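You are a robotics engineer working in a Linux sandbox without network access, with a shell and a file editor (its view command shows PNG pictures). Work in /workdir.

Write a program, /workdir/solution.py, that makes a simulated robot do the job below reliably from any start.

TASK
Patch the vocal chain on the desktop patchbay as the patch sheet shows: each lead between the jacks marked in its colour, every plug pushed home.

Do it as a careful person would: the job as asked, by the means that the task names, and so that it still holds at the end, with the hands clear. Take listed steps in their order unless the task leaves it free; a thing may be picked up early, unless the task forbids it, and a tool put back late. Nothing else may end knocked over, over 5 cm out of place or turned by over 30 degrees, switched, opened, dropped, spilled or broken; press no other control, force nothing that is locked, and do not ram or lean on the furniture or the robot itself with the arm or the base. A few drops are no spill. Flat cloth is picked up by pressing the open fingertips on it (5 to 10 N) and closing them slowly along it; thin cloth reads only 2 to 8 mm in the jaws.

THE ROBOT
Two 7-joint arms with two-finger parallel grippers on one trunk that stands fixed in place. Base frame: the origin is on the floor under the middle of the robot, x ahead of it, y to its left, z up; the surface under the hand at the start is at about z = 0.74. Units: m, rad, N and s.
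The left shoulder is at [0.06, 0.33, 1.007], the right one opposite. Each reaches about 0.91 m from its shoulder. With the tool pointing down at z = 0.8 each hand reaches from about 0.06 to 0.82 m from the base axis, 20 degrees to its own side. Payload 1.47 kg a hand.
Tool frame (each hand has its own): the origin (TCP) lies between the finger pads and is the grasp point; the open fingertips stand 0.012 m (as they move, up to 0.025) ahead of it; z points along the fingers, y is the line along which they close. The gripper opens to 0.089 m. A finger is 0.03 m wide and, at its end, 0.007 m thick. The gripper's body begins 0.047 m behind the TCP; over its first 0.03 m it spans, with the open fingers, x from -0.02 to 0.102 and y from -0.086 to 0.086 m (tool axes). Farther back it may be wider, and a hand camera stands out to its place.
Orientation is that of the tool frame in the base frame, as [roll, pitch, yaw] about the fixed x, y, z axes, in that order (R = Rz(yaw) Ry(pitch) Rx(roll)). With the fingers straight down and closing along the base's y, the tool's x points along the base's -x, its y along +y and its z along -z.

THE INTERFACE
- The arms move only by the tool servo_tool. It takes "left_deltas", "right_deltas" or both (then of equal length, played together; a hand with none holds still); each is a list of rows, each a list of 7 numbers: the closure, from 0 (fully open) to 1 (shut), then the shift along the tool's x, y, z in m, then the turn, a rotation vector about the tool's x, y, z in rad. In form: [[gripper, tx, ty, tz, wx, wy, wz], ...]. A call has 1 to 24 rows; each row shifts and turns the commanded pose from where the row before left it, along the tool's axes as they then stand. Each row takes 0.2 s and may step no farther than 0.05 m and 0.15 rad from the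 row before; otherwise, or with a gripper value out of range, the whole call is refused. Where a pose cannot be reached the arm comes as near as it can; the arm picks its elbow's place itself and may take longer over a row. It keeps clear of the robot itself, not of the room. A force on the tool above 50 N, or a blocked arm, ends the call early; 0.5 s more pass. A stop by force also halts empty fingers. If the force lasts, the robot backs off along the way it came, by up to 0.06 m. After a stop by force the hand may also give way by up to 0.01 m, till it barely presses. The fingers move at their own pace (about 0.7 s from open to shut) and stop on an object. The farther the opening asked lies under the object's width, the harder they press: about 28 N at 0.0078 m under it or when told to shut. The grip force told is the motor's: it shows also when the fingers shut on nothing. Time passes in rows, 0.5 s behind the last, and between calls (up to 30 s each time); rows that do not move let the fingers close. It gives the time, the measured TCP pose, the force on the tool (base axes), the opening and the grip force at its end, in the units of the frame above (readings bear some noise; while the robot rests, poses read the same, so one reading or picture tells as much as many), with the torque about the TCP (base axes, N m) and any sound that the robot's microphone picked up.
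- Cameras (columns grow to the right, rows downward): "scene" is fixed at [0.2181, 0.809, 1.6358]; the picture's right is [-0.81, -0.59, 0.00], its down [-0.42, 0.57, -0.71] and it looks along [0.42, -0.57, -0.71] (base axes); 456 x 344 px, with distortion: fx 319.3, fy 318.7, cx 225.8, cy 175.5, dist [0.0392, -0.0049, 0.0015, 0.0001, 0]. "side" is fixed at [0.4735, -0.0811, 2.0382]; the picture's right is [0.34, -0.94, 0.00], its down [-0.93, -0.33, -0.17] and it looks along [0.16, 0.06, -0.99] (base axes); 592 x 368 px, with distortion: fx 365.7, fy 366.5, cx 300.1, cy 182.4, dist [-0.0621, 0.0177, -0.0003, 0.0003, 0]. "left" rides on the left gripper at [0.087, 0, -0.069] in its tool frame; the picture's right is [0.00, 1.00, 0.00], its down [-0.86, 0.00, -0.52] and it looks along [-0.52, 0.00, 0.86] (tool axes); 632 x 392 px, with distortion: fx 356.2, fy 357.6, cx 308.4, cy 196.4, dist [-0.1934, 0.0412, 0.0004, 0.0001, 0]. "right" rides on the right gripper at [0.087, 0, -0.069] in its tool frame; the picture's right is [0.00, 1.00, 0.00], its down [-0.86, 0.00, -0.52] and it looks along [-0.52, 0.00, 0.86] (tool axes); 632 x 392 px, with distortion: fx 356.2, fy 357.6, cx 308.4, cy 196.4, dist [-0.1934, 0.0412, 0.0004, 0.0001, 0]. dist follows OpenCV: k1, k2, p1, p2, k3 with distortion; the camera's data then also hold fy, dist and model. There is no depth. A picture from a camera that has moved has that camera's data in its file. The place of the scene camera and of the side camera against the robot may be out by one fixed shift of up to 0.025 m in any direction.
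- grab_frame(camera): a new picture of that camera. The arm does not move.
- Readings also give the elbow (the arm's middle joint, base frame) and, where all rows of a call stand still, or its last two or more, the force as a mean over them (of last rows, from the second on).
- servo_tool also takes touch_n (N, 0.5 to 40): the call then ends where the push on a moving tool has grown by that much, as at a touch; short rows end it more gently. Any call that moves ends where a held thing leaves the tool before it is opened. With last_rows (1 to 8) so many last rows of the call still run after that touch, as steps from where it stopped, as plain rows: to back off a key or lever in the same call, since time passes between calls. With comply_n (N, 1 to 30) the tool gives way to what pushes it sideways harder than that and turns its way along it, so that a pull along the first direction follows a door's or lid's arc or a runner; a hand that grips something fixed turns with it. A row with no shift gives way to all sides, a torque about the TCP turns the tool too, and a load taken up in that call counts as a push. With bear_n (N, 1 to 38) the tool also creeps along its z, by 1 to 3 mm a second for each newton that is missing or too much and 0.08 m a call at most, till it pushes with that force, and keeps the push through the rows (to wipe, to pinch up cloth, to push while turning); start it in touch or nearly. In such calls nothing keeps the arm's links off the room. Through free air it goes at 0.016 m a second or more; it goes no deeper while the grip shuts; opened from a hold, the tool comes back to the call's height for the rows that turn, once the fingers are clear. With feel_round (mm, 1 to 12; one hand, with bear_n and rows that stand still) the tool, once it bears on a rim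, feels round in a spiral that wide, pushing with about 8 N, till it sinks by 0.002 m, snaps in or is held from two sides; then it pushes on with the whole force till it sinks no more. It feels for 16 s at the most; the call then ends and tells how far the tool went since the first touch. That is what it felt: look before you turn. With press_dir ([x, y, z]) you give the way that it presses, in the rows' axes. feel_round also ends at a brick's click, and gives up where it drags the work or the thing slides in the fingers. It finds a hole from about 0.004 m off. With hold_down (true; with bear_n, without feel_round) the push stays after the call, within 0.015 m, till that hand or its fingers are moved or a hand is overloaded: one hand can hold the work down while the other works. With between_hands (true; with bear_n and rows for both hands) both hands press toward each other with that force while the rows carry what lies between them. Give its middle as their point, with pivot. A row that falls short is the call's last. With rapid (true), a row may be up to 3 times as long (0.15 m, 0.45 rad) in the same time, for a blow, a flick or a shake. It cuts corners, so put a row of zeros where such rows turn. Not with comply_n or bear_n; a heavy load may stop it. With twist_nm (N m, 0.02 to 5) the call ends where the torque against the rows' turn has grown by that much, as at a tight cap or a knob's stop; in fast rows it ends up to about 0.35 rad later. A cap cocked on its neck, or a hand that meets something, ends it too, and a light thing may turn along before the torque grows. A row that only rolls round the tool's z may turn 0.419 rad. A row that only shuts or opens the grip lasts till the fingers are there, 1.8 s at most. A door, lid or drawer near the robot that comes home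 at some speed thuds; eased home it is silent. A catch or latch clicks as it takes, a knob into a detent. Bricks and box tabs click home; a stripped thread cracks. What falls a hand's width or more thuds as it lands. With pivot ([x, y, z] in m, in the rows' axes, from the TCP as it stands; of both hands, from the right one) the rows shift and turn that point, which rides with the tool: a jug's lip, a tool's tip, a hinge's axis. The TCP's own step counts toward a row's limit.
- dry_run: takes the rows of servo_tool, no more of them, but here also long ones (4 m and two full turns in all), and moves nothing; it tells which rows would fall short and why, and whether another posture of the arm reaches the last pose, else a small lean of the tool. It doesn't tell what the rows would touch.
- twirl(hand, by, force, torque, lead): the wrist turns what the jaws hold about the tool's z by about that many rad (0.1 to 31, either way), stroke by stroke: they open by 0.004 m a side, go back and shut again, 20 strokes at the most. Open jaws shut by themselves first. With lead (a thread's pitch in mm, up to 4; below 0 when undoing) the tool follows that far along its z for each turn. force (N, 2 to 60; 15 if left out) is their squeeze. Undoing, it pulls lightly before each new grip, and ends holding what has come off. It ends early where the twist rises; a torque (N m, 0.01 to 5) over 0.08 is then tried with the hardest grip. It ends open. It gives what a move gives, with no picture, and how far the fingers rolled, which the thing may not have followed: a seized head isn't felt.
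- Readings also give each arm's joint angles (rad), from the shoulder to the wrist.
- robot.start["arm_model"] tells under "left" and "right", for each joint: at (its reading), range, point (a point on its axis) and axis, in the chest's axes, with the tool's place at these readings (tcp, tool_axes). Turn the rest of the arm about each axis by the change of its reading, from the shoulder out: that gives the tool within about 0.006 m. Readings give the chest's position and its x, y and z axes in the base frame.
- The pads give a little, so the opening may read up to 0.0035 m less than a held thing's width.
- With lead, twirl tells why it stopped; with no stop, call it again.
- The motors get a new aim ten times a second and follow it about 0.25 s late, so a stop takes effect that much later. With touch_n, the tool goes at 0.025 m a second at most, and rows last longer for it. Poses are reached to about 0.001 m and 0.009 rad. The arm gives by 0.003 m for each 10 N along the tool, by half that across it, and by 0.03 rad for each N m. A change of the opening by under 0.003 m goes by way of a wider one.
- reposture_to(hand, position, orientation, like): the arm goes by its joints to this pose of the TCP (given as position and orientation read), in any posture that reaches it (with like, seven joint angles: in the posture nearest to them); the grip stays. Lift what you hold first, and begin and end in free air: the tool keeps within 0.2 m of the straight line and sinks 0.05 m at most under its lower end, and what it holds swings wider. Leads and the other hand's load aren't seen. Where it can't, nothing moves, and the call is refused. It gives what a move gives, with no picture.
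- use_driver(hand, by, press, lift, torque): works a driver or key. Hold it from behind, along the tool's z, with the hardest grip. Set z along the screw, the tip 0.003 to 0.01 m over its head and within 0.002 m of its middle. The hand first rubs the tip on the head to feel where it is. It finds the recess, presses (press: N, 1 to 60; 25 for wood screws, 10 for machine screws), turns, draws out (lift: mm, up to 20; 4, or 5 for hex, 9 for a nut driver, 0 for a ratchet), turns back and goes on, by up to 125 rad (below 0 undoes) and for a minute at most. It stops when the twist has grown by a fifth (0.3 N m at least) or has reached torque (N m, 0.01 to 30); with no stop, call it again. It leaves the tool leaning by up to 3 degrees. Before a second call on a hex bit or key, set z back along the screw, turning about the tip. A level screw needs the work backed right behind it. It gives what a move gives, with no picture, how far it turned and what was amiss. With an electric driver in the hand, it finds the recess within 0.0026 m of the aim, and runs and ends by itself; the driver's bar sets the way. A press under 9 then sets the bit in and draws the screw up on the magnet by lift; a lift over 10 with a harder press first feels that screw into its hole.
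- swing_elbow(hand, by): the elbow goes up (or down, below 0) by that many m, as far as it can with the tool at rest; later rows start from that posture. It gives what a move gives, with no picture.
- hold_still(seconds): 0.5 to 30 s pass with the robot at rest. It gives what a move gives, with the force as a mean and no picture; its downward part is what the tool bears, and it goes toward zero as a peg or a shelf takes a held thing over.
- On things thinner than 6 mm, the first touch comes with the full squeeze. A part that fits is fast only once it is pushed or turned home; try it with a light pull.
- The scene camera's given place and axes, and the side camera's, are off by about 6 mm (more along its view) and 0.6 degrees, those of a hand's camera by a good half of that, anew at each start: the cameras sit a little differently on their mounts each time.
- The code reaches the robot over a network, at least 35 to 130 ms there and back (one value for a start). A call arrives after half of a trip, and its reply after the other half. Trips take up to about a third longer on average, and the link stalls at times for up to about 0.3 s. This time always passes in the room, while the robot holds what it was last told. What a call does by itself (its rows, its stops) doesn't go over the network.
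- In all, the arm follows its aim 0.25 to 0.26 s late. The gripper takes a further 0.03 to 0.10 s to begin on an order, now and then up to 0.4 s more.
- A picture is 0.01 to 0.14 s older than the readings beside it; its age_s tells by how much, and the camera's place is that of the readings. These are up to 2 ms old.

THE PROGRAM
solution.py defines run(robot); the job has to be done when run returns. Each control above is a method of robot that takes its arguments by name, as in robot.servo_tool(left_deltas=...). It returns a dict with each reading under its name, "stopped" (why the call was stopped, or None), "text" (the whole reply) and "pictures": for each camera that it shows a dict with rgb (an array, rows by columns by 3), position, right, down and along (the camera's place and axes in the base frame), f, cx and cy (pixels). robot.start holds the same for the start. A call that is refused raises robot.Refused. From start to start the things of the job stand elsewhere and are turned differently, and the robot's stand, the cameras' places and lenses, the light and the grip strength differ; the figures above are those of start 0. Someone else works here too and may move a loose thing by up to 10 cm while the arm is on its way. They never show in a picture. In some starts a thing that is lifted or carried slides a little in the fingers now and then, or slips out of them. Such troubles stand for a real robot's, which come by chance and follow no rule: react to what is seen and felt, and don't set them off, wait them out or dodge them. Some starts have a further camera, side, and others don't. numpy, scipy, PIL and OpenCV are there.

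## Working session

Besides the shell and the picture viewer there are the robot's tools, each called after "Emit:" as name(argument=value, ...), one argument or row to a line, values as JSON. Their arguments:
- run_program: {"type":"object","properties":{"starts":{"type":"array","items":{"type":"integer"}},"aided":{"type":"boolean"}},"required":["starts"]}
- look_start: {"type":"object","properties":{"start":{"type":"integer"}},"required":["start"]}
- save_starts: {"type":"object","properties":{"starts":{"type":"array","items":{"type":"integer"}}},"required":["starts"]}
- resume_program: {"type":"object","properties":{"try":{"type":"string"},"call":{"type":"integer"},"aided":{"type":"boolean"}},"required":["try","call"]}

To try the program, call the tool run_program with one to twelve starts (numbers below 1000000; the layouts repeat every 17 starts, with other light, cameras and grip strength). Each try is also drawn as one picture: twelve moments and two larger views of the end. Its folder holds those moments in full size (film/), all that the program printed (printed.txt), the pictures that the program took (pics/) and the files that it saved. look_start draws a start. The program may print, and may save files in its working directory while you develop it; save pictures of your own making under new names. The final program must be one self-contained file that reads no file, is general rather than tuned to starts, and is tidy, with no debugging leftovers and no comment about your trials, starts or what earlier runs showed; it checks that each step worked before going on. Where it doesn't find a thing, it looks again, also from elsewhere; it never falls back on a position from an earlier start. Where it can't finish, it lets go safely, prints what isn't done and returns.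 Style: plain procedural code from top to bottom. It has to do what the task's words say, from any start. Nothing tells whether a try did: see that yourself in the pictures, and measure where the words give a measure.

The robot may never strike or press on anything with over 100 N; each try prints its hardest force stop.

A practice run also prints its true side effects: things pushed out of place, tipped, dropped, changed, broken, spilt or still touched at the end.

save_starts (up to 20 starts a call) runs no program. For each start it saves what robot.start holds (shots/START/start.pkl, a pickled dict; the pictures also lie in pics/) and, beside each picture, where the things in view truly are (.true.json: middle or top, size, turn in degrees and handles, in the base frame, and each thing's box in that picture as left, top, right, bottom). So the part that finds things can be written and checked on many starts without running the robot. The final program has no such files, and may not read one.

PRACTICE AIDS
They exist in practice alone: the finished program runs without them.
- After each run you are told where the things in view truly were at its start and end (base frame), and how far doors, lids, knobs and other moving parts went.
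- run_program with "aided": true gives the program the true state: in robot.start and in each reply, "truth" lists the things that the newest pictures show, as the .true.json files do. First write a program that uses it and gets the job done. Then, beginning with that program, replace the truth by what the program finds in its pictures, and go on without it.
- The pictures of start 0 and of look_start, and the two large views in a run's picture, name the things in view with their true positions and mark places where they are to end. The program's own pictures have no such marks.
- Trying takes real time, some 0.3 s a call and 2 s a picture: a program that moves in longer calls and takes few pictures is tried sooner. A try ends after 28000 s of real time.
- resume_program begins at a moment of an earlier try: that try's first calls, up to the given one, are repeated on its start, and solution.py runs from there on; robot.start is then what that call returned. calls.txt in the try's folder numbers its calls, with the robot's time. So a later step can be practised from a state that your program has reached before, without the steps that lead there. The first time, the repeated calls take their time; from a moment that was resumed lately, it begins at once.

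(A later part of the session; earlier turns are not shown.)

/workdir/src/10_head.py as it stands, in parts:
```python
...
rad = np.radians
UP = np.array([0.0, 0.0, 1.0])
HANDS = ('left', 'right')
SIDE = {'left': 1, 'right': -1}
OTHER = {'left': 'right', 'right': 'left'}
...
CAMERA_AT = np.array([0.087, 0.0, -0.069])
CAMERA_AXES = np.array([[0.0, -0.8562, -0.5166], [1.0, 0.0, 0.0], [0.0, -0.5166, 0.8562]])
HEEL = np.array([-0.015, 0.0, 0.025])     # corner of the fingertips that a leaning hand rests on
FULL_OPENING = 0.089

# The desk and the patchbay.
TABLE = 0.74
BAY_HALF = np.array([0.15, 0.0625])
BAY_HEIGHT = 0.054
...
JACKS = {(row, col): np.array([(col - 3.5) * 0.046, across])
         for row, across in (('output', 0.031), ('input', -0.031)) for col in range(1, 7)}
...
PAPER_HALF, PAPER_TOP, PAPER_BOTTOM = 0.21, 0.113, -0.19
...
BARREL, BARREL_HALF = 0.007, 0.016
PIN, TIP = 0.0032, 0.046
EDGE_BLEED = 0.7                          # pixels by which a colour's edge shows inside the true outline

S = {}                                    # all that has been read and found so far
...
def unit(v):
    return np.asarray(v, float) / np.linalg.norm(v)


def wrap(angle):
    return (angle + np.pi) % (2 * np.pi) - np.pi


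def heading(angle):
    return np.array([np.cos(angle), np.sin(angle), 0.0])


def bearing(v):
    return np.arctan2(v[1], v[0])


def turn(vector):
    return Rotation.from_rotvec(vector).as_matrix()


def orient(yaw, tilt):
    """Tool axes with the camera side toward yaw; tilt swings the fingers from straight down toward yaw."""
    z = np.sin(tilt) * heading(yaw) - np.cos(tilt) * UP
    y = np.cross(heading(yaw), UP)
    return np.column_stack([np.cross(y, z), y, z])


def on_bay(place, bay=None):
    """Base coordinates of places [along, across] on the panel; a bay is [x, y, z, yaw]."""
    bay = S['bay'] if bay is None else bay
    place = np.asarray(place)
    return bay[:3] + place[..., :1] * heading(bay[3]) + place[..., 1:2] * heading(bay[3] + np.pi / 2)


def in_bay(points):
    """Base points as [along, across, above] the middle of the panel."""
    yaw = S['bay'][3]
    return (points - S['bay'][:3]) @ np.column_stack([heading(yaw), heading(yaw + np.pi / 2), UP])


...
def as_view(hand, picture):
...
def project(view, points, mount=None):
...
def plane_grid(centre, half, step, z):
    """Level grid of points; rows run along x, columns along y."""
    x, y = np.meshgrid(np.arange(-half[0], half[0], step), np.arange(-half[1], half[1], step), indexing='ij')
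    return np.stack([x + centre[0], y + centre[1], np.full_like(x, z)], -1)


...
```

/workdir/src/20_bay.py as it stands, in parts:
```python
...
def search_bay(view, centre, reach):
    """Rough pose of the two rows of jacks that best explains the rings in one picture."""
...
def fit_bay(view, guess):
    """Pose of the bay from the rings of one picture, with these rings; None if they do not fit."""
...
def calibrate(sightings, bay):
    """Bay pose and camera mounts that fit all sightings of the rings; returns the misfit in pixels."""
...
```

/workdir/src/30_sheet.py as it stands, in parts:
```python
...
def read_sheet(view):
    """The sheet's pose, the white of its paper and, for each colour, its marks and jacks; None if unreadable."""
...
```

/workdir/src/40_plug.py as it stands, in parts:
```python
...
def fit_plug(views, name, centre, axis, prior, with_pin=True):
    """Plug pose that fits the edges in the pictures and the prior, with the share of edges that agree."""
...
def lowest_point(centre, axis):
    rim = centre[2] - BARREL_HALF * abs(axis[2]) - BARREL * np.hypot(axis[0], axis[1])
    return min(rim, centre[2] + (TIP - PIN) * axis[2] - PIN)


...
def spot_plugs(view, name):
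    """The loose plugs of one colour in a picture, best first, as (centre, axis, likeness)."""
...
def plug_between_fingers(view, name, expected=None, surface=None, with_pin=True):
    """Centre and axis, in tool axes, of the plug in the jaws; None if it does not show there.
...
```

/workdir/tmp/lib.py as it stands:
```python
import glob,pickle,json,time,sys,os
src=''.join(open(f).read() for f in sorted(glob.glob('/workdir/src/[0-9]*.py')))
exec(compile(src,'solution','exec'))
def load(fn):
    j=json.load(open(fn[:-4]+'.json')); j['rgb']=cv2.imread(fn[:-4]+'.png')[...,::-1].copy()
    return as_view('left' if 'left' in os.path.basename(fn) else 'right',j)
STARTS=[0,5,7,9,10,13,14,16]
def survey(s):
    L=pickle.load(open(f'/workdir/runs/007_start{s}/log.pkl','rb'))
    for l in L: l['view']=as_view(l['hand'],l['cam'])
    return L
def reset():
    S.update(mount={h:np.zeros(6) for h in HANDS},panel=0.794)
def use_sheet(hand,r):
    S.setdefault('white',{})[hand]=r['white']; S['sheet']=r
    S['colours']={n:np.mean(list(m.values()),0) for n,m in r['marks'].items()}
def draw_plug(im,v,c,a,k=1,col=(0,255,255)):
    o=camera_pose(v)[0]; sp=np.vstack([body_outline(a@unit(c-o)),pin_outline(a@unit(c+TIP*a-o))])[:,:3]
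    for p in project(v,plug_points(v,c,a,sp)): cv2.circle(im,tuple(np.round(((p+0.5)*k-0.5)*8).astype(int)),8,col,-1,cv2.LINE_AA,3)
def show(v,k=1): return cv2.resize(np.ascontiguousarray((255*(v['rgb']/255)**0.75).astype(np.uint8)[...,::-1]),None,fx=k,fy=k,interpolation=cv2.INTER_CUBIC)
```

View /workdir/tmp/z.png

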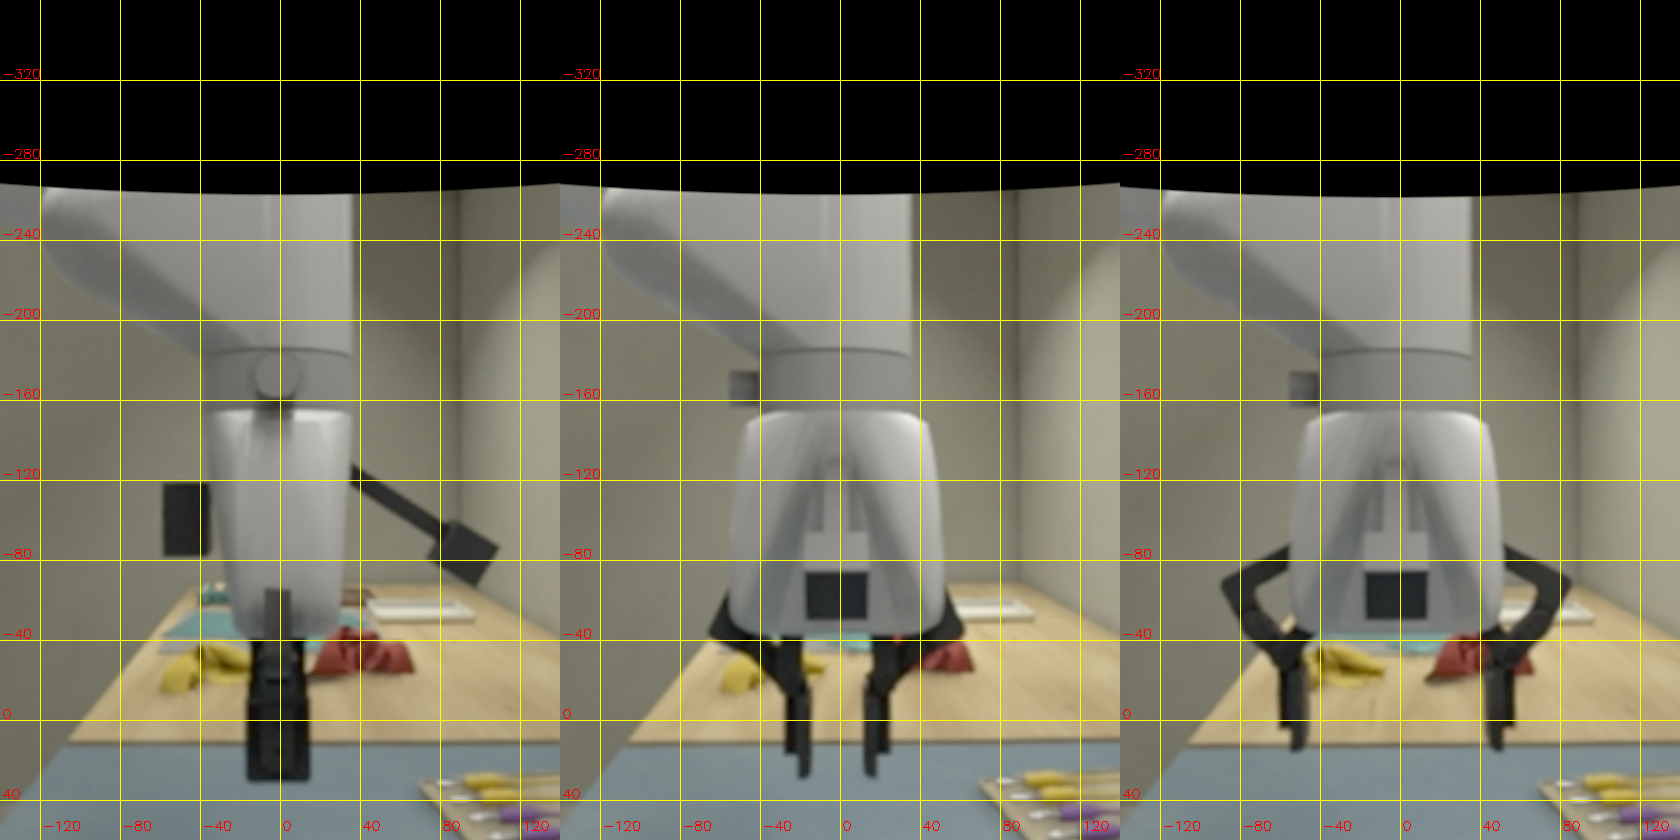

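```bash
cd /workdir; cat > src/50_arm.py <<'E'


# ---------------------------------------------------------------- the arms

def call(control, **arguments):
    """Use one of the robot's controls; returns why it was stopped, or None."""
    S['reading'] = getattr(S['robot'], control)(**arguments)
    return S['reading']['stopped']


def pose(hand):
    reading = S['reading']
    return np.array(reading[hand + '_position']), Rotation.from_euler('xyz', reading[hand + '_orientation']).as_matrix()


def jaw_width(hand):
    return S['reading'][hand + '_grip_width']


def azimuth(hand, position):
    return np.arctan2(position[1] - 0.33 * SIDE[hand], position[0] - 0.06)


def unwound(hand, position, yaw):
    """The yaw as the wrist can have it: it cannot turn the camera past its own shoulder."""
    return azimuth(hand, position) + wrap(yaw - azimuth(hand, position))


def yaw_and_tilt(hand):
    position, axes = pose(hand)
    yaw = np.arctan2(axes[0, 1], -axes[1, 1])
    near = azimuth(hand, position) + SIDE[hand] * S['reading'][hand + '_joint angles'][6]
    return near + wrap(yaw - near), np.arctan2(axes[:, 2] @ heading(yaw), -axes[2, 2])


def arm_at(hand, joints):
    """Tool place and axes at these joint angles, with a point on each joint's axis and these axes."""
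    model = S['model'][hand]
    frame, origin, points, axes = np.eye(3), S['chest'], [], []
    for axis, point, change in zip(model['axis'], np.array(model['point']), joints - np.array(model['at'])):
        points.append(origin + frame @ point)
        axes.append(frame @ unit(axis))
        frame = frame @ turn(unit(axis) * change)
        origin = points[-1] - frame @ point
    return origin + frame @ model['tcp'], frame @ np.array(model['tool_axes']).T, np.array(points), np.array(axes)


def posture(hand, position, yaw, tilt):
    """Joint angles, with the elbow up, that reach a pose with some room to spare; None if there are none."""
    low, high = np.array(S['model'][hand]['range']).T + [[0.12], [-0.12]]
    facing = azimuth(hand, position)
    joints = np.array([-SIDE[hand] * facing, -0.4, 0, 1.8, 0, 1.4, SIDE[hand] * wrap(yaw - facing)])
    for step in range(40):
        place, frame, points, axes = arm_at(hand, joints)
        error = np.r_[position - place, 0.3 * Rotation.from_matrix(orient(yaw, tilt) @ frame.T).as_rotvec()]
        if step > 8 and np.linalg.norm(error) < 0.0005:
            return joints
        jacobian = np.vstack([np.cross(axes, place - points).T, 0.3 * axes.T])
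        inverse = jacobian.T @ np.linalg.inv(jacobian @ jacobian.T + 3e-4 * np.eye(6))
        change = inverse @ error - (0.3 * joints[2] * (np.eye(7) - inverse @ jacobian)[2] if step < 15 else 0)
        joints = np.clip(joints + change * min(1, 0.4 / np.abs(change).max()), low, high)
    return None


def reachable(hand, position, yaw, tilt):
    farther = position + 0.02 * heading(azimuth(hand, position))
    return abs(wrap(yaw - azimuth(hand, position))) < rad(165) and posture(hand, farther, yaw, tilt) is not None


def clearance(position, axes, opening=0.025):
    """Gap between the hand at this pose and the patchbay, the plugs in it and the sheet."""
    jaw = opening / 2
    pairs = [(0.009, jaw + 0.003, 0.019, 0.006), (-0.009, jaw + 0.003, 0.019, 0.006), (0.007, jaw + 0.006, 0.003, 0.009),
             (-0.007, jaw + 0.006, 0.003, 0.009), (0, jaw + 0.012, -0.022, 0.016), (0, jaw + 0.036, -0.05, 0.016),
             (0, 0.025, -0.072, 0.03), (0, 0.018, -0.125, 0.038)]
    balls = np.array([(x, k * y, z, r) for x, y, z, r in pairs for k in (-1, 1)] + [
        (0, 0, -0.18, 0.045), (0, 0, -0.25, 0.06), (-0.047, 0, -0.103, 0.024), (0.091, 0, -0.085, 0.022)])
    points = position + balls[:, :3] @ axes.T
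    local = in_bay(points)
    gaps = [np.linalg.norm(np.maximum(np.c_[np.abs(local[:, :2]) - BAY_HALF, local[:, 2]], 0), axis=1)]
    for jack in S['filled']:
        gaps.append(np.linalg.norm(np.c_[local[:, :2] - JACKS[jack], np.maximum(local[:, 2] - 0.05, 0)], axis=1) - BARREL)
    if 'sheet' in S:
        x, y, z = ((points - S['sheet']['centre']) @ S['sheet']['frame']).T
        gaps.append(np.linalg.norm(np.maximum([np.abs(x) - PAPER_HALF, y - PAPER_TOP, z], 0), axis=0))
    return np.min(np.min(gaps, axis=0) - balls[:, 3])


def follow(hand, path, **options):
    """Servo the tool through a list of (position, axes); returns why it was stopped, or None."""
    closure = 1 - S['opening'][hand] / FULL_OPENING
    while path:
        (position, axes), rows = pose(hand), []
        while path and len(rows) < 24:
            shift, spin = path[0][0] - position, Rotation.from_matrix(axes.T @ path[0][1]).as_rotvec()
            share = 1 / max(1, np.linalg.norm(shift) / 0.049, np.linalg.norm(spin) / 0.148)
            rows.append([float(v) for v in (closure, *(axes.T @ shift * share), *(spin * share))])
            position, axes = position + shift * share, axes @ turn(spin * share)
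            if share == 1:
                path = path[1:]
        stopped = call('servo_tool', **{hand + '_deltas': rows}, **options)
        if stopped:
            return stopped
    return None


def line(start, end, step):
    """Even steps between two poses that are given as (position, yaw, tilt)."""
    (p0, yaw0, tilt0), (p1, yaw1, tilt1) = start, end
    count = int(max(np.linalg.norm(p1 - p0) / step, np.hypot(yaw1 - yaw0, tilt1 - tilt0) / 0.12)) + 1
    return [(p0 + (p1 - p0) * k, orient(yaw0 + (yaw1 - yaw0) * k, tilt0 + (tilt1 - tilt0) * k))
            for k in np.arange(1, count + 1) / count]


def glide(hand, *poses, step=0.04):
    """Move through poses (position, yaw, tilt) in free air, and make sure of the arrival."""
    last, path = (pose(hand)[0], *yaw_and_tilt(hand)), []
    for position, yaw, tilt in poses:
        path += line(last, (position, unwound(hand, position, yaw), tilt), step)
        last = (position, unwound(hand, position, yaw), tilt)
    stopped = follow(hand, path)
    if stopped:
        raise RuntimeError(f'the {hand} hand was stopped: {stopped}')
    if np.linalg.norm(pose(hand)[0] - last[0]) > 0.02:
        raise RuntimeError(f'the {hand} hand fell short of its aim')


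def settle(hand, position, yaw, tilt):
    """Move to a near pose, to within a fraction of a millimetre if the arm can."""
    for _ in range(3):
        glide(hand, (position, yaw, tilt), step=0.02)
        if np.linalg.norm(pose(hand)[0] - position) < 0.0007:
            break


def feel(hand, position, axes, force, step=0.002):
    """Move straight to a position until the push has grown by this force; returns whether it did."""
    start = pose(hand)[0]
    count = int(np.linalg.norm(position - start) / step) + 1
    stopped = follow(hand, [(start + (position - start) * (k + 1) / count, axes) for k in range(count)], touch_n=force)
    return stopped is not None


def set_jaws(hand, opening):
    S['opening'][hand] = opening
    call('servo_tool', **{hand + '_deltas': [[1 - opening / FULL_OPENING, 0, 0, 0, 0, 0, 0]]})


def rise(hand, height):
    position, _ = pose(hand)
    if position[2] < height - 0.01:
        follow(hand, line((position, *yaw_and_tilt(hand)), (np.r_[position[:2], height], *yaw_and_tilt(hand)), 0.04))


def travel(hand, position, yaw, tilt):
    """Take an empty hand above everything to a pose, and its arm into the usual posture."""
    high = np.r_[position[:2], max(position[2], TRAVEL_HEIGHT)]
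    rise(hand, TRAVEL_HEIGHT)
    joints = posture(hand, high, yaw, tilt)
    try:
        if joints is not None and np.abs(joints - S['reading'][hand + '_joint angles']).max() > 0.9:
            angles = Rotation.from_matrix(orient(yaw, tilt)).as_euler('xyz')
            call('reposture_to', hand=hand, position=high.tolist(), orientation=angles.tolist(), like=joints.tolist())
    except S['robot'].Refused:
        pass
    glide(hand, (high, yaw, tilt), (position, yaw, tilt))


def park(hand):
    position = np.array([0.42, 0.55 * SIDE[hand], 1.08])
    if np.linalg.norm(pose(hand)[0] - position) > 0.03:
        travel(hand, position, rad(-30) * SIDE[hand], 0.0)


def picture(hand):
    return as_view(hand, S['robot'].grab_frame(camera=hand)['pictures'][hand])


def viewpoint(target, yaw, tilt, distance):
    """The tool's pose at which the camera looks at a target from this distance."""
    return target - orient(yaw, tilt) @ (CAMERA_AT + distance * CAMERA_AXES[:, 2]), yaw, tilt


def look(hand, target, yaw, tilt, distance):
    """A picture of the target, taken at rest and with the fingers wide; None if the arm cannot get there."""
    goal = viewpoint(np.asarray(target, float), yaw, tilt, distance)
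    if not reachable(hand, *goal):
        return None
    if SIDE[hand] * goal[0][1] < 0.35:
        park(OTHER[hand])
    rise(hand, TRAVEL_HEIGHT)
    S['opening'][hand] = FULL_OPENING
    travel(hand, *goal)
    call('hold_still', seconds=0.5)
    return picture(hand)
E
cat > src/60_survey.py <<'E'


# ---------------------------------------------------------------- finding things

def find_bay():
    """Look over the desk until the patchbay shows, and note its rough pose."""
    for x, y, distance in ((0.56, 0.0, 0.38), (0.5, 0.2, 0.42), (0.5, -0.2, 0.42), (0.66, 0.0, 0.45), (0.4, 0.0, 0.38)):
        for hand in sorted(HANDS, key=lambda h: -SIDE[h] * y):
            view = look(hand, (x, y, S['panel']), np.pi, rad(-5), distance)
            score, bay = search_bay(view, (x, y), 0.25) if view else (0, None)
            found = fit_bay(view, bay) if score > 6 else None
            if found and (len(found[1]) > 10 or S['filled']):
                S['bay'] = found[0]
                return
    raise RuntimeError('the patchbay was not found')


def survey_bay(hand):
    """Sightings of the rings from several sides, each with the bay pose that it gives."""
    sightings = []
    for yaw, tilt, distance in ((-180, -15, 0.27), (-145, 10, 0.28), (-90, 60, 0.3), (-10, 45, 0.27)):
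        view = look(hand, S['bay'][:3], rad(yaw) * SIDE[hand], rad(tilt), distance)
        score, bay = search_bay(view, S['bay'], 0.15) if view else (0, None)
        found = fit_bay(view, bay) if score > 8 else None
        if found:
            S['bay'] = found[0]
            sightings.append((view, *found))
    return sightings


def find_sheet(hand):
    """Read the sheet with this hand's camera, which also learns the light's white from it."""
    ahead = S['bay'][:3] + [0.26, 0, 0.13]
    for y, tilt, distance in ((0, -45, 0.47), (0.1, -35, 0.5), (-0.1, -35, 0.5), (0, -25, 0.55), (0.25, -40, 0.5),
                              (-0.25, -40, 0.5)):
        view = look(hand, ahead + [0, y, 0], np.pi, rad(tilt), distance)
        sheet = read_sheet(view) if view else None
        if sheet:
            S['sheet'], S['white'][hand] = sheet, sheet['white']
            return {name: sorted(marks) for name, marks in sheet['marks'].items()}
    raise RuntimeError('the patch sheet could not be read')


def survey():
    """Locate the bay, calibrate both hand cameras on it, and return the jacks of each colour on the sheet."""
    for hand in HANDS:
        park(hand)
    find_bay()
    for _ in range(3):
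        sightings, plans = [], []
        for hand in HANDS:
            plans.append(find_sheet(hand))
            sightings += survey_bay(hand)
        unmoved = [(view, places, pixels) for view, bay, places, pixels in sightings
                   if np.linalg.norm(bay[:2] - S['bay'][:2]) < 0.015]
        if plans[0] == plans[1] and all(sum(view['hand'] == hand for view, *_ in unmoved) >= 2 for hand in HANDS):
            bay, mounts, misfit = calibrate(unmoved, S['bay'])
            if misfit < 0.8:
                S['bay'], S['mount'], S['panel'] = bay, mounts, bay[2]
                S['colours'] = {name: np.mean(list(marks.values()), 0) for name, marks in S['sheet']['marks'].items()}
                return plans[0]
    raise RuntimeError('the pictures of the patchbay and the sheet do not agree')


def track_bay(view):
    """Update the bay's pose from a picture; returns how far it was off, or None if the picture does not tell."""
    found = fit_bay(view, S['bay'])
    if not found or len(found[1]) < 5:
        score, bay = search_bay(view, S['bay'], 0.15)
        moved = fit_bay(view, bay) if score > 4 else None
        if moved and len(moved[1]) >= max(5, len(found[1]) + 2 if found else 0):
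            found = moved
    if not found:
        return None
    corners = [JACKS['output', 1], JACKS['input', 6]]
    change = np.linalg.norm(on_bay(corners, found[0]) - on_bay(corners), axis=1).max()
    if len(found[1]) >= 5:
        S['bay'] = found[0]
    return change


def loose_plugs(view, name):
    """The plugs of one colour that a picture shows lying about, as (centre, axis)."""
    plugs = []
    for centre, axis, likeness in spot_plugs(view, name):
        surface = S['panel'] if np.all(np.abs(in_bay(centre)[:2]) < BAY_HALF) and centre[2] > S['panel'] else TABLE + 0.001
        slope = axis[2]
        centre, axis, agree = fit_plug([view], name, centre, axis, lambda c, a: [
            (lowest_point(c, a) - surface) / 0.003, (a[2] - slope) / 0.1], with_pin=False)
        seated = any(np.linalg.norm(project(view, centre) - project(view, on_bay(JACKS[jack]) + HOME * UP))
                     < 0.016 * view['f'][0] / np.linalg.norm(centre - view['position'])
                     for jack, colour in S['filled'].items() if colour == name)
        if likeness > 0.68 and agree > 0.55 and not seated:
            plugs.append((centre, axis))
    return plugs


def search_plugs(name):
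    """Look for the loose plugs of a colour: first where they were last, then all over the desk."""
    places = [(0.42, 0.0), (0.6, 0.52), (0.6, -0.52), (0.42, 0.28), (0.42, -0.28), (0.62, 0.2), (0.62, -0.2)]
    if name in S['last seen']:
        places.insert(0, tuple(S['last seen'][name][:2]))
    for turned in (False, True):
        for x, y in places:
            for hand in sorted(HANDS, key=lambda h: abs(pose(h)[0][1] - y)):
                if turned:
                    yaw, tilt = azimuth(hand, (x, y)), rad(50)
                elif abs(y) > 0.35:
                    yaw, tilt = azimuth(hand, (x, y)), rad(31)
                else:
                    yaw, tilt = rad(-160) * SIDE[hand], rad(10)
                view = look(hand, (x, y, TABLE), yaw, tilt, 0.38) if SIDE[hand] * y > -0.3 else None
                if view:
                    for colour in S['colours']:
                        plugs = loose_plugs(view, colour)
                        if plugs:
                            S['last seen'][colour] = np.mean([centre for centre, _ in plugs], axis=0)
                    plugs = loose_plugs(view, name)
                    if plugs:
                        return plugs
                    break
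    raise RuntimeError(f'no loose {name} plug was found')
E
cat > src/70_handle.py <<'E'


# ---------------------------------------------------------------- handling plugs

def over_plug(centre, axis, yaw, height=0.0):
    """The upright hand's pose with its fingertips round a plug's barrel, or this much above that."""
    return centre + (HEEL[2] - 0.0052 + height) * UP, yaw, 0.0


def leaning_at(centre, yaw, tilt=LEAN):
    """The hand's pose as it leans back along a plug that lies on the table, with its heel next to the barrel."""
    heel = np.r_[centre[:2], TABLE + 0.0012] - (0.0026 + 0.0124 * (1 - tilt / LEAN)) * heading(yaw)
    return heel - orient(yaw, tilt) @ HEEL, yaw, tilt


def can_pick(hand, centre, axis, yaw):
    low, high = over_plug(centre, axis, yaw), over_plug(centre, axis, yaw, 0.1)
    return clearance(low[0], orient(yaw, 0)) > 0.003 and reachable(hand, *low) and reachable(hand, *high)


def can_lean(hand, centre, yaw):
    poses = [leaning_at(centre, yaw, tilt) for tilt in (0, LEAN / 2, LEAN)]
    return (centre[0] + min(0, TIP * np.cos(yaw)) > DESK_EDGE + 0.04
            and all(clearance(position, orient(yaw, tilt)) > 0.02 for position, _, tilt in poses)
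            and all(reachable(hand, *goal) for goal in poses))


def straddle(hand, name, centre, axis, backward):
    """Lower the fingers round a loose plug, with the camera over its tip or, if backward, over its cable."""
    def aim(height):
        return over_plug(centre, axis, bearing(axis) + np.pi * backward, height)

    park(OTHER[hand])
    rise(hand, TRAVEL_HEIGHT)
    S['opening'][hand] = NARROW
    travel(hand, *aim(0.1))
    height = 0.1
    for _ in range(6):
        view = picture(hand)
        plugs = [plug for plug in loose_plugs(view, name) if np.linalg.norm(plug[0] - centre) < 0.03]
        if not plugs:
            raise RuntimeError(f'the {name} plug is not where it was seen')
        seen = min(plugs, key=lambda plug: np.linalg.norm(plug[0] - centre))
        steady = np.linalg.norm((seen[0] - centre)[:2]) < 0.006 and abs(wrap(bearing(seen[1]) - bearing(axis))) < 0.15
        centre, axis = seen
        S['last seen'][name] = centre
        if not can_pick(hand, centre, axis, aim(0)[1]):
            raise RuntimeError(f'the {hand} hand cannot get at the {name} plug')
        if steady and height < 0.1:
            break
        height = 0.05 if steady else height
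        settle(hand, *aim(height))
    settle(hand, *aim(0.016))
    position, yaw, _ = aim(0)
    if feel(hand, position, orient(yaw, 0), 4):
        if pose(hand)[0][2] > position[2] + 0.003:
            raise RuntimeError(f'the fingers met something above the {name} plug')
        glide(hand, (pose(hand)[0] + 0.001 * UP, yaw, 0))
    return centre, axis


def grip(hand, name):
    set_jaws(hand, 0.0)
    if not 0.0105 < jaw_width(hand) < 0.0165:
        set_jaws(hand, NARROW)
        raise RuntimeError(f'the fingers did not close on the barrel of the {name} plug')
    S['holding'][hand] = name


def release(hand, opening):
    S['holding'].pop(hand, None)
    set_jaws(hand, opening)


def set_down(hand, centre, yaw):
    """Lower the plug, which the upright hand holds just above a place, onto the table."""
    position, _, _ = over_plug(np.r_[centre[:2], TABLE + BARREL], None, yaw)
    if feel(hand, position - 0.0005 * UP, orient(yaw, 0), 4):
        glide(hand, (pose(hand)[0] + 0.0005 * UP, yaw, 0))


def lane(y):
    """The point at this y of the free strip of table in front of the patchbay."""
    front = on_bay([(-BAY_HALF[0], -BAY_HALF[1]), (BAY_HALF[0], -BAY_HALF[1])])[:, 0]
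    return np.array([np.clip(front.min() - 0.09, DESK_EDGE + 0.06, 0.41), y, TABLE + BARREL])


def lay_out(name, plugs, jack):
    """Lift a whole lead by one plug and lay it straight in front of the bay; returns that plug's place."""
    options = [(hand, centre, axis, backward) for backward in (True, False)
               for centre, axis in sorted(plugs, key=lambda plug: abs(plug[0][1]))
               for hand in sorted(HANDS, key=lambda h: -SIDE[h] * centre[1])]
    for hand, centre, axis, backward in options:
        if can_pick(hand, centre, axis, bearing(axis) + np.pi * backward):
            break
    else:
        raise RuntimeError(f'no hand can get at the {name} lead')
    centre, axis = straddle(hand, name, centre, axis, backward)
    grip(hand, name)
    side = SIDE[hand]
    position, yaw, _ = over_plug(centre, axis, bearing(axis) + np.pi * backward)
    end = lane(-side * np.clip(0.27 - side * on_bay(JACKS[jack])[1], 0.1, 0.24))
    end_yaw = -side * np.pi / 2 + np.pi * backward
    shoulder = np.array([0.06, 0.33 * side, 0])
    drawn_in = position + heading(bearing(shoulder - position)) * max(0, np.linalg.norm((position - shoulder)[:2]) - 0.44)
    glide(hand, (position + 0.12 * UP, yaw, 0), (np.r_[drawn_in[:2], HANGING], yaw, 0),
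          (np.array([end[0], end[1] + 0.34 * side, HANGING]), end_yaw, 0), step=0.025)
    call('hold_still', seconds=1.0)
    glide(hand, over_plug(end, None, end_yaw, 0.015), step=0.02)
    set_down(hand, end, end_yaw)
    release(hand, NARROW + 0.01)
    S['last seen'][name] = end


def plan_take(name, centre, axis):
    """The hand, and the place and yaw, for leaning over this plug: as near as can be to how it lies."""
    anchors = [on_bay(JACKS[jack]) for jack, colour in S['filled'].items() if colour == name]
    options = []
    for hand in HANDS:
        if not can_pick(hand, centre, axis, bearing(axis)):
            continue
        start = unwound(hand, centre, bearing(axis))
        if centre[2] < TABLE + 0.013 and abs(start + SIDE[hand] * np.pi / 2) < rad(50):
            options.append((0.0, hand, centre, start))
        for yaw in -SIDE[hand] * rad(np.arange(60, 121, 15)):
            for place in plane_grid((0.4, centre[1]), (0.12, 0.24), 0.02, TABLE + BARREL).reshape(-1, 3):
                rear = place - 0.08 * heading(yaw)
                if abs(yaw - start) < rad(135) and all(np.linalg.norm((rear - anchor)[:2]) < 0.2 for anchor in anchors):
                    options.append((0.03 + np.linalg.norm(place - centre) + 0.08 * abs(yaw - start), hand, place, yaw))
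    for cost, hand, place, yaw in sorted(options, key=lambda option: option[0]):
        if can_lean(hand, place, yaw):
            return hand, None if cost == 0 else (place, yaw)
    return None


def take(hand, name, centre, axis, elsewhere):
    """Get a plug into the leaning grip, in which it points away from the hand; returns its pose in the tool."""
    centre, axis = straddle(hand, name, centre, axis, False)
    yaw = bearing(axis)
    if elsewhere:
        grip(hand, name)
        lift = max(0.02, centre[2] - TABLE)
        above = over_plug(centre, axis, yaw, 0.02)
        centre, yaw = elsewhere
        glide(hand, above, over_plug(centre, None, yaw, lift), over_plug(centre, None, yaw, 0.012), step=0.02)
        set_down(hand, centre, yaw)
        S['last seen'][name] = centre
    release(hand, CAGE)
    glide(hand, *[leaning_at(centre, yaw, tilt) for tilt in np.linspace(0, LEAN, 11)[1:]])
    for _ in range(3):
        held = plug_between_fingers(picture(hand), name, surface=TABLE)
        if held is None:
            raise RuntimeError(f'the {name} plug is not between the fingers')
        origin, axes = pose(hand)
        slide = stick_out(held) - 0.004
        position = leaning_at(centre, yaw)[0]
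        position[:2] = (origin + slide * heading(yaw))[:2]
        settle(hand, position, yaw, LEAN)
        if abs(slide) < 0.003:
            break
    grip(hand, name)
    held = plug_between_fingers(picture(hand), name, surface=TABLE)
    if held is None or not firmly_held(held):
        raise RuntimeError(f'the {name} plug sits badly in the fingers')
    return held


def stick_out(held):
    """How far the barrel stands out beyond the fingers."""
    centre, axis = held
    return (centre - HEEL * [-1, 1, 1]) @ axis + BARREL_HALF


def firmly_held(held):
    return -0.001 < stick_out(held) < 0.012 and rad(-5) < np.arctan2(held[1][0], held[1][2]) < rad(42)


def over_jack(jack, held, height, back=0.0):
    """The hand's pose at which the held plug is upright, its tip this high over a jack or back from it."""
    yaw, tilt = S['bay'][3] - np.pi / 2, -np.arctan2(held[1][0], held[1][2])
    tip = on_bay(JACKS[jack]) + height * UP + back * heading(yaw)
    return tip - orient(yaw, tilt) @ (held[0] + TIP * held[1]), yaw, tilt


def tip_height(hand, held):
    origin, axes = pose(hand)
    return (origin + axes @ (held[0] + TIP * held[1]))[2] - S['panel']


def insert(hand, name, jack, held):
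    """Carry the held plug to its jack and push it home."""
    position, (yaw, tilt) = pose(hand)[0], yaw_and_tilt(hand)
    back = JACKS[jack][1] + BAY_HALF[1] + 0.05
    glide(hand, (position + 0.07 * UP, yaw, tilt), over_jack(jack, held, 0.06, back), step=0.025)
    track_bay(picture(hand))
    glide(hand, over_jack(jack, held, 0.06), over_jack(jack, held, 0.018), step=0.02)
    track_bay(picture(hand))
    settle(hand, *over_jack(jack, held, 0.004))
    position, yaw, tilt = over_jack(jack, held, -0.01)
    if feel(hand, position, orient(yaw, tilt), 5, step=0.001):
        call('servo_tool', **{hand + '_deltas': [[1, 0, 0, 0, 0, 0, 0]] * 3}, bear_n=10, feel_round=6,
             press_dir=(-UP @ orient(yaw, tilt)).tolist())
        if tip_height(hand, held) > -0.004:
            raise RuntimeError(f'the {name} plug did not find its jack')
    position = pose(hand)[0] - (tip_height(hand, held) + 0.036) * UP
    feel(hand, position, orient(yaw, tilt), 22)
    picture(hand)
    release(hand, NARROW)
    S['filled'][jack] = name
    position, axes = pose(hand)
    glide(hand, (position + 0.02 * heading(yaw) + 0.025 * UP, yaw, tilt), (position + 0.07 * heading(yaw) + 0.09 * UP, yaw, tilt),
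          (position + 0.14 * heading(yaw) + 0.13 * UP, yaw, tilt), step=0.02)
    picture(hand)


def let_go():
    """Put down whatever is held, and lift both hands."""
    for hand in HANDS:
        if hand in S['holding'] and jaw_width(hand) > 0.003:
            position, (yaw, tilt) = pose(hand)[0], yaw_and_tilt(hand)
            if position[2] > TABLE + 0.035:
                rise(hand, S['panel'] + 0.09)
                place = lane(position[1])
                glide(hand, over_plug(place, None, yaw, 0.1), leaning_at(place, -SIDE[hand] * np.pi / 2), step=0.02)
        if S['opening'][hand] < NARROW:
            release(hand, NARROW)
        rise(hand, TRAVEL_HEIGHT)


def patch(name, jack):
    """One try at getting a loose plug of this colour into a jack."""
    plugs = search_plugs(name)
    if name not in S['filled'].values() and name not in S['laid out']:
        lay_out(name, plugs, jack)
        S['laid out'].add(name)
        plugs = search_plugs(name)
    centre, axis = min(plugs, key=lambda plug: np.linalg.norm(plug[0] - S['aim'].get(name, plug[0])))
    plan = plan_take(name, centre, axis)
    if plan is None:
        raise RuntimeError(f'no hand can get at the {name} plug')
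    hand, elsewhere = plan
    insert(hand, name, jack, take(hand, name, centre, axis, elsewhere))
    S['last seen'][name] = lane(on_bay(JACKS[jack])[1])


def run(robot):
    S.update(robot=robot, reading=robot.start, model=robot.start['arm_model'], chest=np.array(robot.start['chest position']),
             mount={hand: np.zeros(6) for hand in HANDS}, opening={hand: FULL_OPENING for hand in HANDS},
             panel=TABLE + BAY_HEIGHT, white={}, filled={}, holding={}, aim={})
    S['last seen'], S['laid out'] = {}, set()
    plan = survey()
    for name in sorted(plan, key=lambda name: -plan[name][1][1]):
        for jack in plan[name]:
            for _ in range(3):
                try:
                    patch(name, jack)
                    break
                except (RuntimeError, robot.Refused) as trouble:
                    print(trouble)
                    let_go()
    for hand in HANDS:
        park(hand)
E
python - <<'E'
s=open('/workdir/src/10_head.py').read()
s=s.replace('''FULL_OPENING = 0.089
''','''FULL_OPENING, NARROW, CAGE = 0.089, 0.025, 0.018
LEAN = rad(60)
TRAVEL_HEIGHT, HANGING = 0.97, 1.2
''').replace('''TABLE = 0.74
''','''TABLE, DESK_EDGE = 0.74, 0.25
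''').replace('''PIN, TIP = 0.0032, 0.046
''','''PIN, TIP = 0.0032, 0.046
HOME = 0.0195                             # height of the barrel's middle over the panel when it is pushed home
''')
open('/workdir/src/10_head.py','w').write(s)
s=open('/workdir/src/70_handle.py').read()
s=s.replace("    S['last seen'][name] = end\n","    S['last seen'][name] = S['aim'][name] = end\n")
open('/workdir/src/70_handle.py','w').write(s)
E
cat > dev/tail.py <<'E'


# ---- development only
import traceback as _tb, time as _time
_log = open('log.txt', 'w')
_depth = [0]
def _fmt(x):
    if isinstance(x, np.ndarray): return '[' + ' '.join('%.4g' % round(v, 4) for v in x.ravel()[:9]) + ']'
    if isinstance(x, (float, np.floating)): return '%.4g' % x
    if isinstance(x, dict): return 'view' if 'rgb' in x else '{' + ','.join(map(str, list(x)[:6])) + '}'
    if isinstance(x, (list, tuple)): return '(' + ', '.join(_fmt(v) for v in x[:6]) + ')'
    return str(x)
def _say(*a):
    print('%6.1f #%d' % (S['reading']['t'], _count[0]), '  ' * _depth[0], *a, file=_log, flush=True)
_count = [0]
def _wrap(n):
    f = globals()[n]
    def g(*a, **k):
        _say('>', n, _fmt(a)); _depth[0] += 1; t0 = _time.process_time()
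        try: r = f(*a, **k)
        except Exception as e:
            _depth[0] -= 1; _say('!', n, repr(e)); raise
        _depth[0] -= 1
        if r is not None: _say('<', n, _fmt(r), 'cpu %.1f' % (_time.process_time() - t0))
        return r
    globals()[n] = g
def _quiet(n):
    f = globals()[n]
    def g(*a, **k):
        r = f(*a, **k); _say('=', n, _fmt([x for x in a if not isinstance(x, dict)]), '->', _fmt(r)); return r
    globals()[n] = g
_call = call
def call(control, **a):
    _count[0] += 1
    try: r = _call(control, **a)
    except Exception as e:
        _say('REFUSED', control, str(e)[:150]); raise
    h = a.get('hand') or ('left' if 'left_deltas' in a else 'right' if 'right_deltas' in a else None)
    if h:
        R = S['reading']
        _say('.', control[:5], h[0], len(a.get(h + '_deltas', [])), {k: v for k, v in a.items() if k in ('touch_n', 'bear_n')} or '', _fmt(pose(h)[0]), _fmt(np.degrees(yaw_and_tilt(h)).round()), 'F', R[h + '_ft_force'], 'w', R[h + '_grip_width'], 'q', _fmt(np.round(R[h + '_joint angles'], 1)), r or '', R['text'].split('\n')[-1][:200] if 'bear_n' in a else '')
    return r
def _grab(c):
    _count[0] += 1
    r = S['robot'].grab_frame(camera=c)
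    T = ['%s %s %d/%d' % (t['name'][0], _fmt(np.array(t['centre'])), t['yaw'], t['tilt']) for t in r.get('truth', []) if ('plug' in t['name'] and t['name'].split()[0] == S.get('dev name')) or 'bay' in t['name']]
    _say('pic', c, ' | '.join(T))
    return r['pictures'][c]
def picture(hand): return as_view(hand, _grab(hand))
for _n in 'survey find_bay find_sheet survey_bay search_plugs straddle lay_out plan_take take insert let_go patch'.split() + globals().get('_EXTRA', []):
    if _n in globals(): _wrap(_n)
for _n in 'calibrate track_bay loose_plugs plug_between_fingers seat_height cables_near'.split():
    if _n in globals(): _quiet(_n)
_patch = patch
def patch(name, *a):
    S['dev name'] = name
    return _patch(name, *a)
_run = run
def run(robot):
    try: _run(robot)
    except Exception:
        print(_tb.format_exc()[-900:])
    import pickle
    pickle.dump({k: v for k, v in S.items() if k not in ('robot', 'reading')}, open('state.pkl', 'wb'))
E
cat > mk.sh <<'E'
#!/bin/bash
cd /workdir; if [ "$1" = final ]; then cat src/[0-9]*.py > solution.py; else cat src/[0-9]*.py dev/tail.py $1 > solution.py; fi; python -m py_compile solution.py
E
chmod +x mk.sh; ./mk.sh
cat > tmp/t9.py <<'E'
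exec(open('/workdir/tmp/lib.py').read())
np.set_printoptions(precision=2,suppress=True,linewidth=160)
st=pickle.load(open('/workdir/shots/0/start.pkl','rb')); reset()
S.update(model=st['arm_model'],chest=np.array(st['chest position']),filled={},reading=st)
for h in HANDS:
    print(arm_at(h,np.array(st[h+'_joint angles']))[0]-pose(h)[0])
    s=SIDE[h]; t0=time.time()
    for B in ([0.545,0.02,0.794],[0.64,-0.076,0.794],[0.59,0.05,0.794]):
        B=np.array(B)
        print(h,[reachable(h,*viewpoint(B,rad(y)*s,rad(t),d)) for y,t,d in ((-180, -15, 0.27), (-145, 10, 0.28), (-90, 60, 0.3), (-10, 45, 0.27))],reachable(h,*viewpoint(B+[0.26,0,0.13],np.pi,rad(-45),0.47)),viewpoint(B+[0.26,0,0.13],np.pi,rad(-45),0.47)[0])
    print(time.time()-t0)
    print([reachable(h,*viewpoint(np.array([x,y*s,0.74]),rad(-160)*s,rad(10),0.38)) for x,y in [(0.42,0),(0.42,0.28),(0.42,-0.28),(0.62,0.2),(0.62,-0.2)]],reachable(h,*viewpoint(np.array([0.56,0,0.794]),np.pi,rad(-5),0.38)))
    print(reachable(h,*viewpoint(np.array([0.6,0.52*s,0.74]),azimuth(h,(0.6,0.52*s)),rad(31),0.38)),[reachable(h,np.array([0.06+r,0.33*s,z]),0,0) for r,z in ((0.44,1.2),(0.5,1.2),(0.68,0.87),(0.7,0.87),(0.7,0.77),(0.72,0.77))])
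E
python tmp/t9.py
```

```text
[0. 0. 0.]
left [True, True, True, True] True [0.46 0.02 1.05]
left [True, False, True, True] True [ 0.55 -0.08  1.05]
left [True, True, True, True] True [0.5  0.05 1.05]
0.05037188529968262
[True, True, False, True, False] True
True [True, True, True, False, True, False]
[ 0. -0.  0.]
right [True, True, True, True] True [0.46 0.02 1.05]
right [True, True, True, True] True [ 0.55 -0.08  1.05]
right [True, True, True, True] True [0.5  0.05 1.05]
0.03969120979309082
[True, True, False, True, False] True
True [True, True, True, False, True, False]
```

Emit:
run_program(
  starts=[3],
  aided=true,
)

```text
start 3: the program ran to its end; ended at 652 s after 465 calls; force stops 0; side effects: none; picture: runs/009_start3/film.png
truly, at the start (base frame, m): green patch lead middle [0.713, 0.526, 0.747]; green patch plug middle [0.608, 0.593, 0.751], turned -113.0 degrees; green patch plug middle [0.592, 0.556, 0.751], turned -114.0 degrees; red patch lead middle [0.68, 0.45, 0.747]; red patch plug middle [0.575, 0.518, 0.751], turned -113.0 degrees; red patch plug middle [0.559, 0.48, 0.751], turned -114.0 degrees; purple patch lead middle [0.777, -0.477, 0.747]; purple patch plug middle [0.659, -0.438, 0.751], turned -99.0 degrees; purple patch plug middle [0.652, -0.478, 0.751], turned -99.0 degrees; yellow patch lead middle [0.764, -0.558, 0.747]; yellow patch plug middle [0.646, -0.519, 0.751], turned -99.0 degrees; yellow patch plug middle [0.64, -0.559, 0.751], turned -99.0 degrees; desktop patchbay middle [0.546, 0.002, 0.767], turned -101.0 degrees
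truly, at the end (base frame, m): green patch lead middle [0.487, 0.032, 0.801]; green patch plug middle [0.352, 0.145, 0.747], turned 55.0 degrees; green patch plug middle [0.511, -0.015, 0.8], turned -114.0 degrees; red patch lead middle [0.492, 0.025, 0.803]; red patch plug middle [0.394, 0.156, 0.748], turned 26.0 degrees; red patch plug middle [0.52, 0.03, 0.802], turned -133.0 degrees; purple patch lead middle [0.541, -0.144, 0.796]; purple patch plug middle [0.494, -0.105, 0.811], turned -91.0 degrees; purple patch plug middle [0.407, -0.191, 0.747], turned -81.0 degrees; yellow patch lead middle [0.514, -0.008, 0.822]; yellow patch plug middle [0.528, 0.076, 0.801], turned -95.0 degrees; yellow patch plug middle [0.365, -0.008, 0.75], turned -88.0 degrees; grey lead tray middle [0.662, 0.503, 0.744], turned -114.0 degrees
the right hand cannot get at the purple plug
the right hand cannot get at the purple plug
the right hand cannot get at the purple plug
the yellow plug is not between the fingers
the yellow plug is not between the fingers
the yellow plug is not between the fingers
the green plug is not between the fingers
the green plug is not between the fingers
no hand can get at the green plug
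the red plug is not between the fingers
no hand can get at the red plug
no hand can get at the red plug
```

```bash
cd /workdir; grep -n "" runs/009_start3/log.txt | grep -v " \. \|pic " | cut -c1-210 | sed -n 1,75p
```

```text
1:   0.0 #0  > survey ()
6:   7.5 #4    > find_bay ()
10:  12.5 #8    > find_sheet (left)
13:  16.7 #11    < find_sheet {red,green,yellow,purple} cpu 0.0
14:  16.7 #11    > survey_bay (left)
27:  36.3 #27    < survey_bay ((view, [0.5429 0.0036 0.794 -1.767], [-0.115 0.031 -0.069 0.031 -0.023 0.031 0.023 0.031 0.069], [429 236.7 380.1 230.6 327.2 223.8 271.4 216.6 214.2]), (view, [0.5432 0.0025 0.79
28:  36.3 #27    > find_sheet (right)
35:  46.0 #34    < find_sheet {red,green,yellow,purple} cpu 0.1
36:  46.0 #34    > survey_bay (right)
49:  65.3 #50    < survey_bay ((view, [0.546 0.0009 0.794 -1.759], [-0.115 0.031 -0.069 0.031 -0.023 0.031 0.023 0.031 0.069], [430.3 238.1 381.6 232.9 329 226.9 273.3 220.2 216.5]), (view, [0.5454 0.001 0.794 
50:  65.3 #50    = calibrate (((view, [-0.115 0.031 -0.069 0.031 -0.023 0.031 0.023 0.031 0.069], [429 236.7 380.1 230.6 327.2 223.8 271.4 216.6 214.2]), (view, [-0.115 0.031 -0.069 0.031 -0.023 0.031 0.023 0.0
51:  65.3 #50  < survey {red,green,yellow,purple} cpu 1.3
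52:  65.3 #50  > patch (purple, (input, 6))
53:  65.3 #50    > search_plugs (purple)
58:  73.2 #55      = loose_plugs (red) -> ()
59:  73.2 #55      = loose_plugs (green) -> ()
60:  73.2 #55      = loose_plugs (yellow) -> ()
61:  73.2 #55      = loose_plugs (purple) -> ()
62:  73.2 #55      = loose_plugs (purple) -> ()
66:  77.3 #59      = loose_plugs (red) -> (([0.5841 0.5142 0.7512], [-0.9141 0.3924 -0.1021]), ([0.5681 0.4766 0.7513], [-0.9169 0.378 -0.1278]))
67:  77.3 #59      = loose_plugs (green) -> (([0.6006 0.5519 0.7517], [-0.9057 0.4041 -0.1284]), ([0.6168 0.5895 0.7504], [-0.9045 0.4134 -0.1052]))
68:  77.3 #59      = loose_plugs (yellow) -> ()
69:  77.3 #59      = loose_plugs (purple) -> ()
70:  77.3 #59      = loose_plugs (purple) -> ()
74:  82.7 #63      = loose_plugs (red) -> ()
75:  82.7 #63      = loose_plugs (green) -> ()
76:  82.7 #63      = loose_plugs (yellow) -> (([0.6561 -0.5204 0.7495], [-0.9866 0.1541 -0.0532]), ([0.6498 -0.5612 0.7488], [-0.9892 0.1457 -0.0168]))
77:  82.7 #63      = loose_plugs (purple) -> (([0.6689 -0.4388 0.7484], [-0.9881 0.1521 0.0234]), ([0.6627 -0.4794 0.7477], [-0.9865 0.1625 -0.0178]))
78:  82.7 #63      = loose_plugs (purple) -> (([0.6689 -0.4388 0.7484], [-0.9881 0.1521 0.0234]), ([0.6627 -0.4794 0.7477], [-0.9865 0.1625 -0.0178]))
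79:  82.7 #63    < search_plugs (([0.6689 -0.4388 0.7484], [-0.9881 0.1521 0.0234]), ([0.6627 -0.4794 0.7477], [-0.9865 0.1625 -0.0178])) cpu 0.7
80:  82.7 #63    > lay_out (purple, (([0.6689 -0.4388 0.7484], [-0.9881 0.1521 0.0234]), ([0.6627 -0.4794 0.7477], [-0.9865 0.1625 -0.0178])), (input, 6))
81:  82.7 #63      > straddle (right, purple, [0.6689 -0.4388 0.7484], [-0.9881 0.1521 0.0234], True)
87:  90.0 #68        = loose_plugs (purple) -> (([0.6671 -0.4391 0.7489], [-0.9876 0.1567 0.0059]), ([0.6617 -0.4799 0.7503], [-0.9866 0.1599 0.0334]))
91:  92.2 #71        = loose_plugs (purple) -> (([0.6672 -0.4392 0.7497], [-0.988 0.1541 0.0112]), ([0.6619 -0.4797 0.7512], [-0.9896 0.1421 -0.0221]))
96:  98.0 #75      < straddle ([0.6672 -0.4392 0.7497], [-0.988 0.1541 0.0112]) cpu 0.3
104: 118.1 #83    > search_plugs (purple)
109: 127.8 #88      = loose_plugs (red) -> (([0.5856 0.5149 0.7505], [-0.9596 0.2318 0.1593]), ([0.5695 0.477 0.7507], [-0.955 0.2478 0.1633]))
110: 127.8 #88      = loose_plugs (green) -> ()
111: 127.8 #88      = loose_plugs (yellow) -> ()
112: 127.8 #88      = loose_plugs (purple) -> (([0.3637 0.164 0.7499], [-0.0534 0.9969 0.0578]), ([0.3371 -0.1986 0.7473], [-0.2805 -0.9598 -0.0094]))
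113: 127.8 #88      = loose_plugs (purple) -> (([0.3637 0.164 0.7499], [-0.0534 0.9969 0.0578]), ([0.3371 -0.1986 0.7473], [-0.2805 -0.9598 -0.0094]))
114: 127.8 #88    < search_plugs (([0.3637 0.164 0.7499], [-0.0534 0.9969 0.0578]), ([0.3371 -0.1986 0.7473], [-0.2805 -0.9598 -0.0094])) cpu 0.4
115: 127.8 #88    > plan_take (purple, [0.3637 0.164 0.7499], [-0.0534 0.9969 0.0578])
116: 127.8 #88    < plan_take (right, None) cpu 0.0
117: 127.8 #88    > take (right, purple, [0.3637 0.164 0.7499], [-0.0534 0.9969 0.0578], None)
118: 127.8 #88      > straddle (right, purple, [0.3637 0.164 0.7499], [-0.0534 0.9969 0.0578], False)
122: 131.7 #91        = loose_plugs (purple) -> (([0.3645 0.1594 0.742], [-0.0159 0.9879 0.1545]))
125: 133.0 #93        = loose_plugs (purple) -> (([0.3646 0.1589 0.7447], [-0.0034 0.9826 0.1858]))
130: 138.1 #97      < straddle ([0.3646 0.1589 0.7447], [-0.0034 0.9826 0.1858]) cpu 0.2
134: 141.7 #100      = plug_between_fingers (purple) -> ([-0.0039 0.0012 0.0275], [0.4315 -0.0016 0.9021])
137: 142.8 #102      = plug_between_fingers (purple) -> ([-0.0076 0.0002 0.0232], [0.436 -0.0135 0.8998])
143: 146.2 #107      = plug_between_fingers (purple) -> ([-0.0077 0 0.0228], [0.4492 -0.0058 0.8934])
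144: 146.2 #107    < take ([-0.0077 0 0.0228], [0.4492 -0.0058 0.8934]) cpu 0.7
145: 146.2 #107    > insert (right, purple, (input, 6), ([-0.0077 0 0.0228], [0.4492 -0.0058 0.8934]))
148: 151.2 #109      = track_bay () -> 0.001177
151: 153.5 #111      = track_bay () -> 0.001435
159: 165.0 #118  > patch (purple, (output, 4))
160: 165.0 #118    > search_plugs (purple)
163: 168.1 #121      = loose_plugs (red) -> ()
164: 168.1 #121      = loose_plugs (green) -> ()
165: 168.1 #121      = loose_plugs (yellow) -> ()
166: 168.1 #121      = loose_plugs (purple) -> (([0.4163 -0.1877 0.7501], [-0.9664 -0.0588 0.2503]))
167: 168.1 #121      = loose_plugs (purple) -> (([0.4163 -0.1877 0.7501], [-0.9664 -0.0588 0.2503]))
168: 168.1 #121    < search_plugs (([0.4163 -0.1877 0.7501], [-0.9664 -0.0588 0.2503])) cpu 0.5
169: 168.1 #121    > plan_take (purple, [0.4163 -0.1877 0.7501], [-0.9664 -0.0588 0.2503])
170: 168.1 #121    < plan_take (right, ([0.4 -0.1877 0.747], 2.094)) cpu 0.0
171: 168.1 #121    > take (right, purple, [0.4163 -0.1877 0.7501], [-0.9664 -0.0588 0.2503], ([0.4 -0.1877 0.747], 2.094))
172: 168.1 #121      > straddle (right, purple, [0.4163 -0.1877 0.7501], [-0.9664 -0.0588 0.2503], False)
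175: 170.7 #123        = loose_plugs (purple) -> (([0.4154 -0.1893 0.7466], [-0.9858 -0.1677 -0.0014]))
176: 170.7 #123      ! straddle RuntimeError('the right hand cannot get at the purple plug')
177: 170.7 #123    ! take RuntimeError('the right hand cannot get at the purple plug')
178: 170.7 #123  ! patch RuntimeError('the right hand cannot get at the purple plug')
179: 170.7 #123  > let_go ()
181: 172.8 #124  > patch (purple, (output, 4))
182: 172.8 #124    > search_plugs (purple)
```

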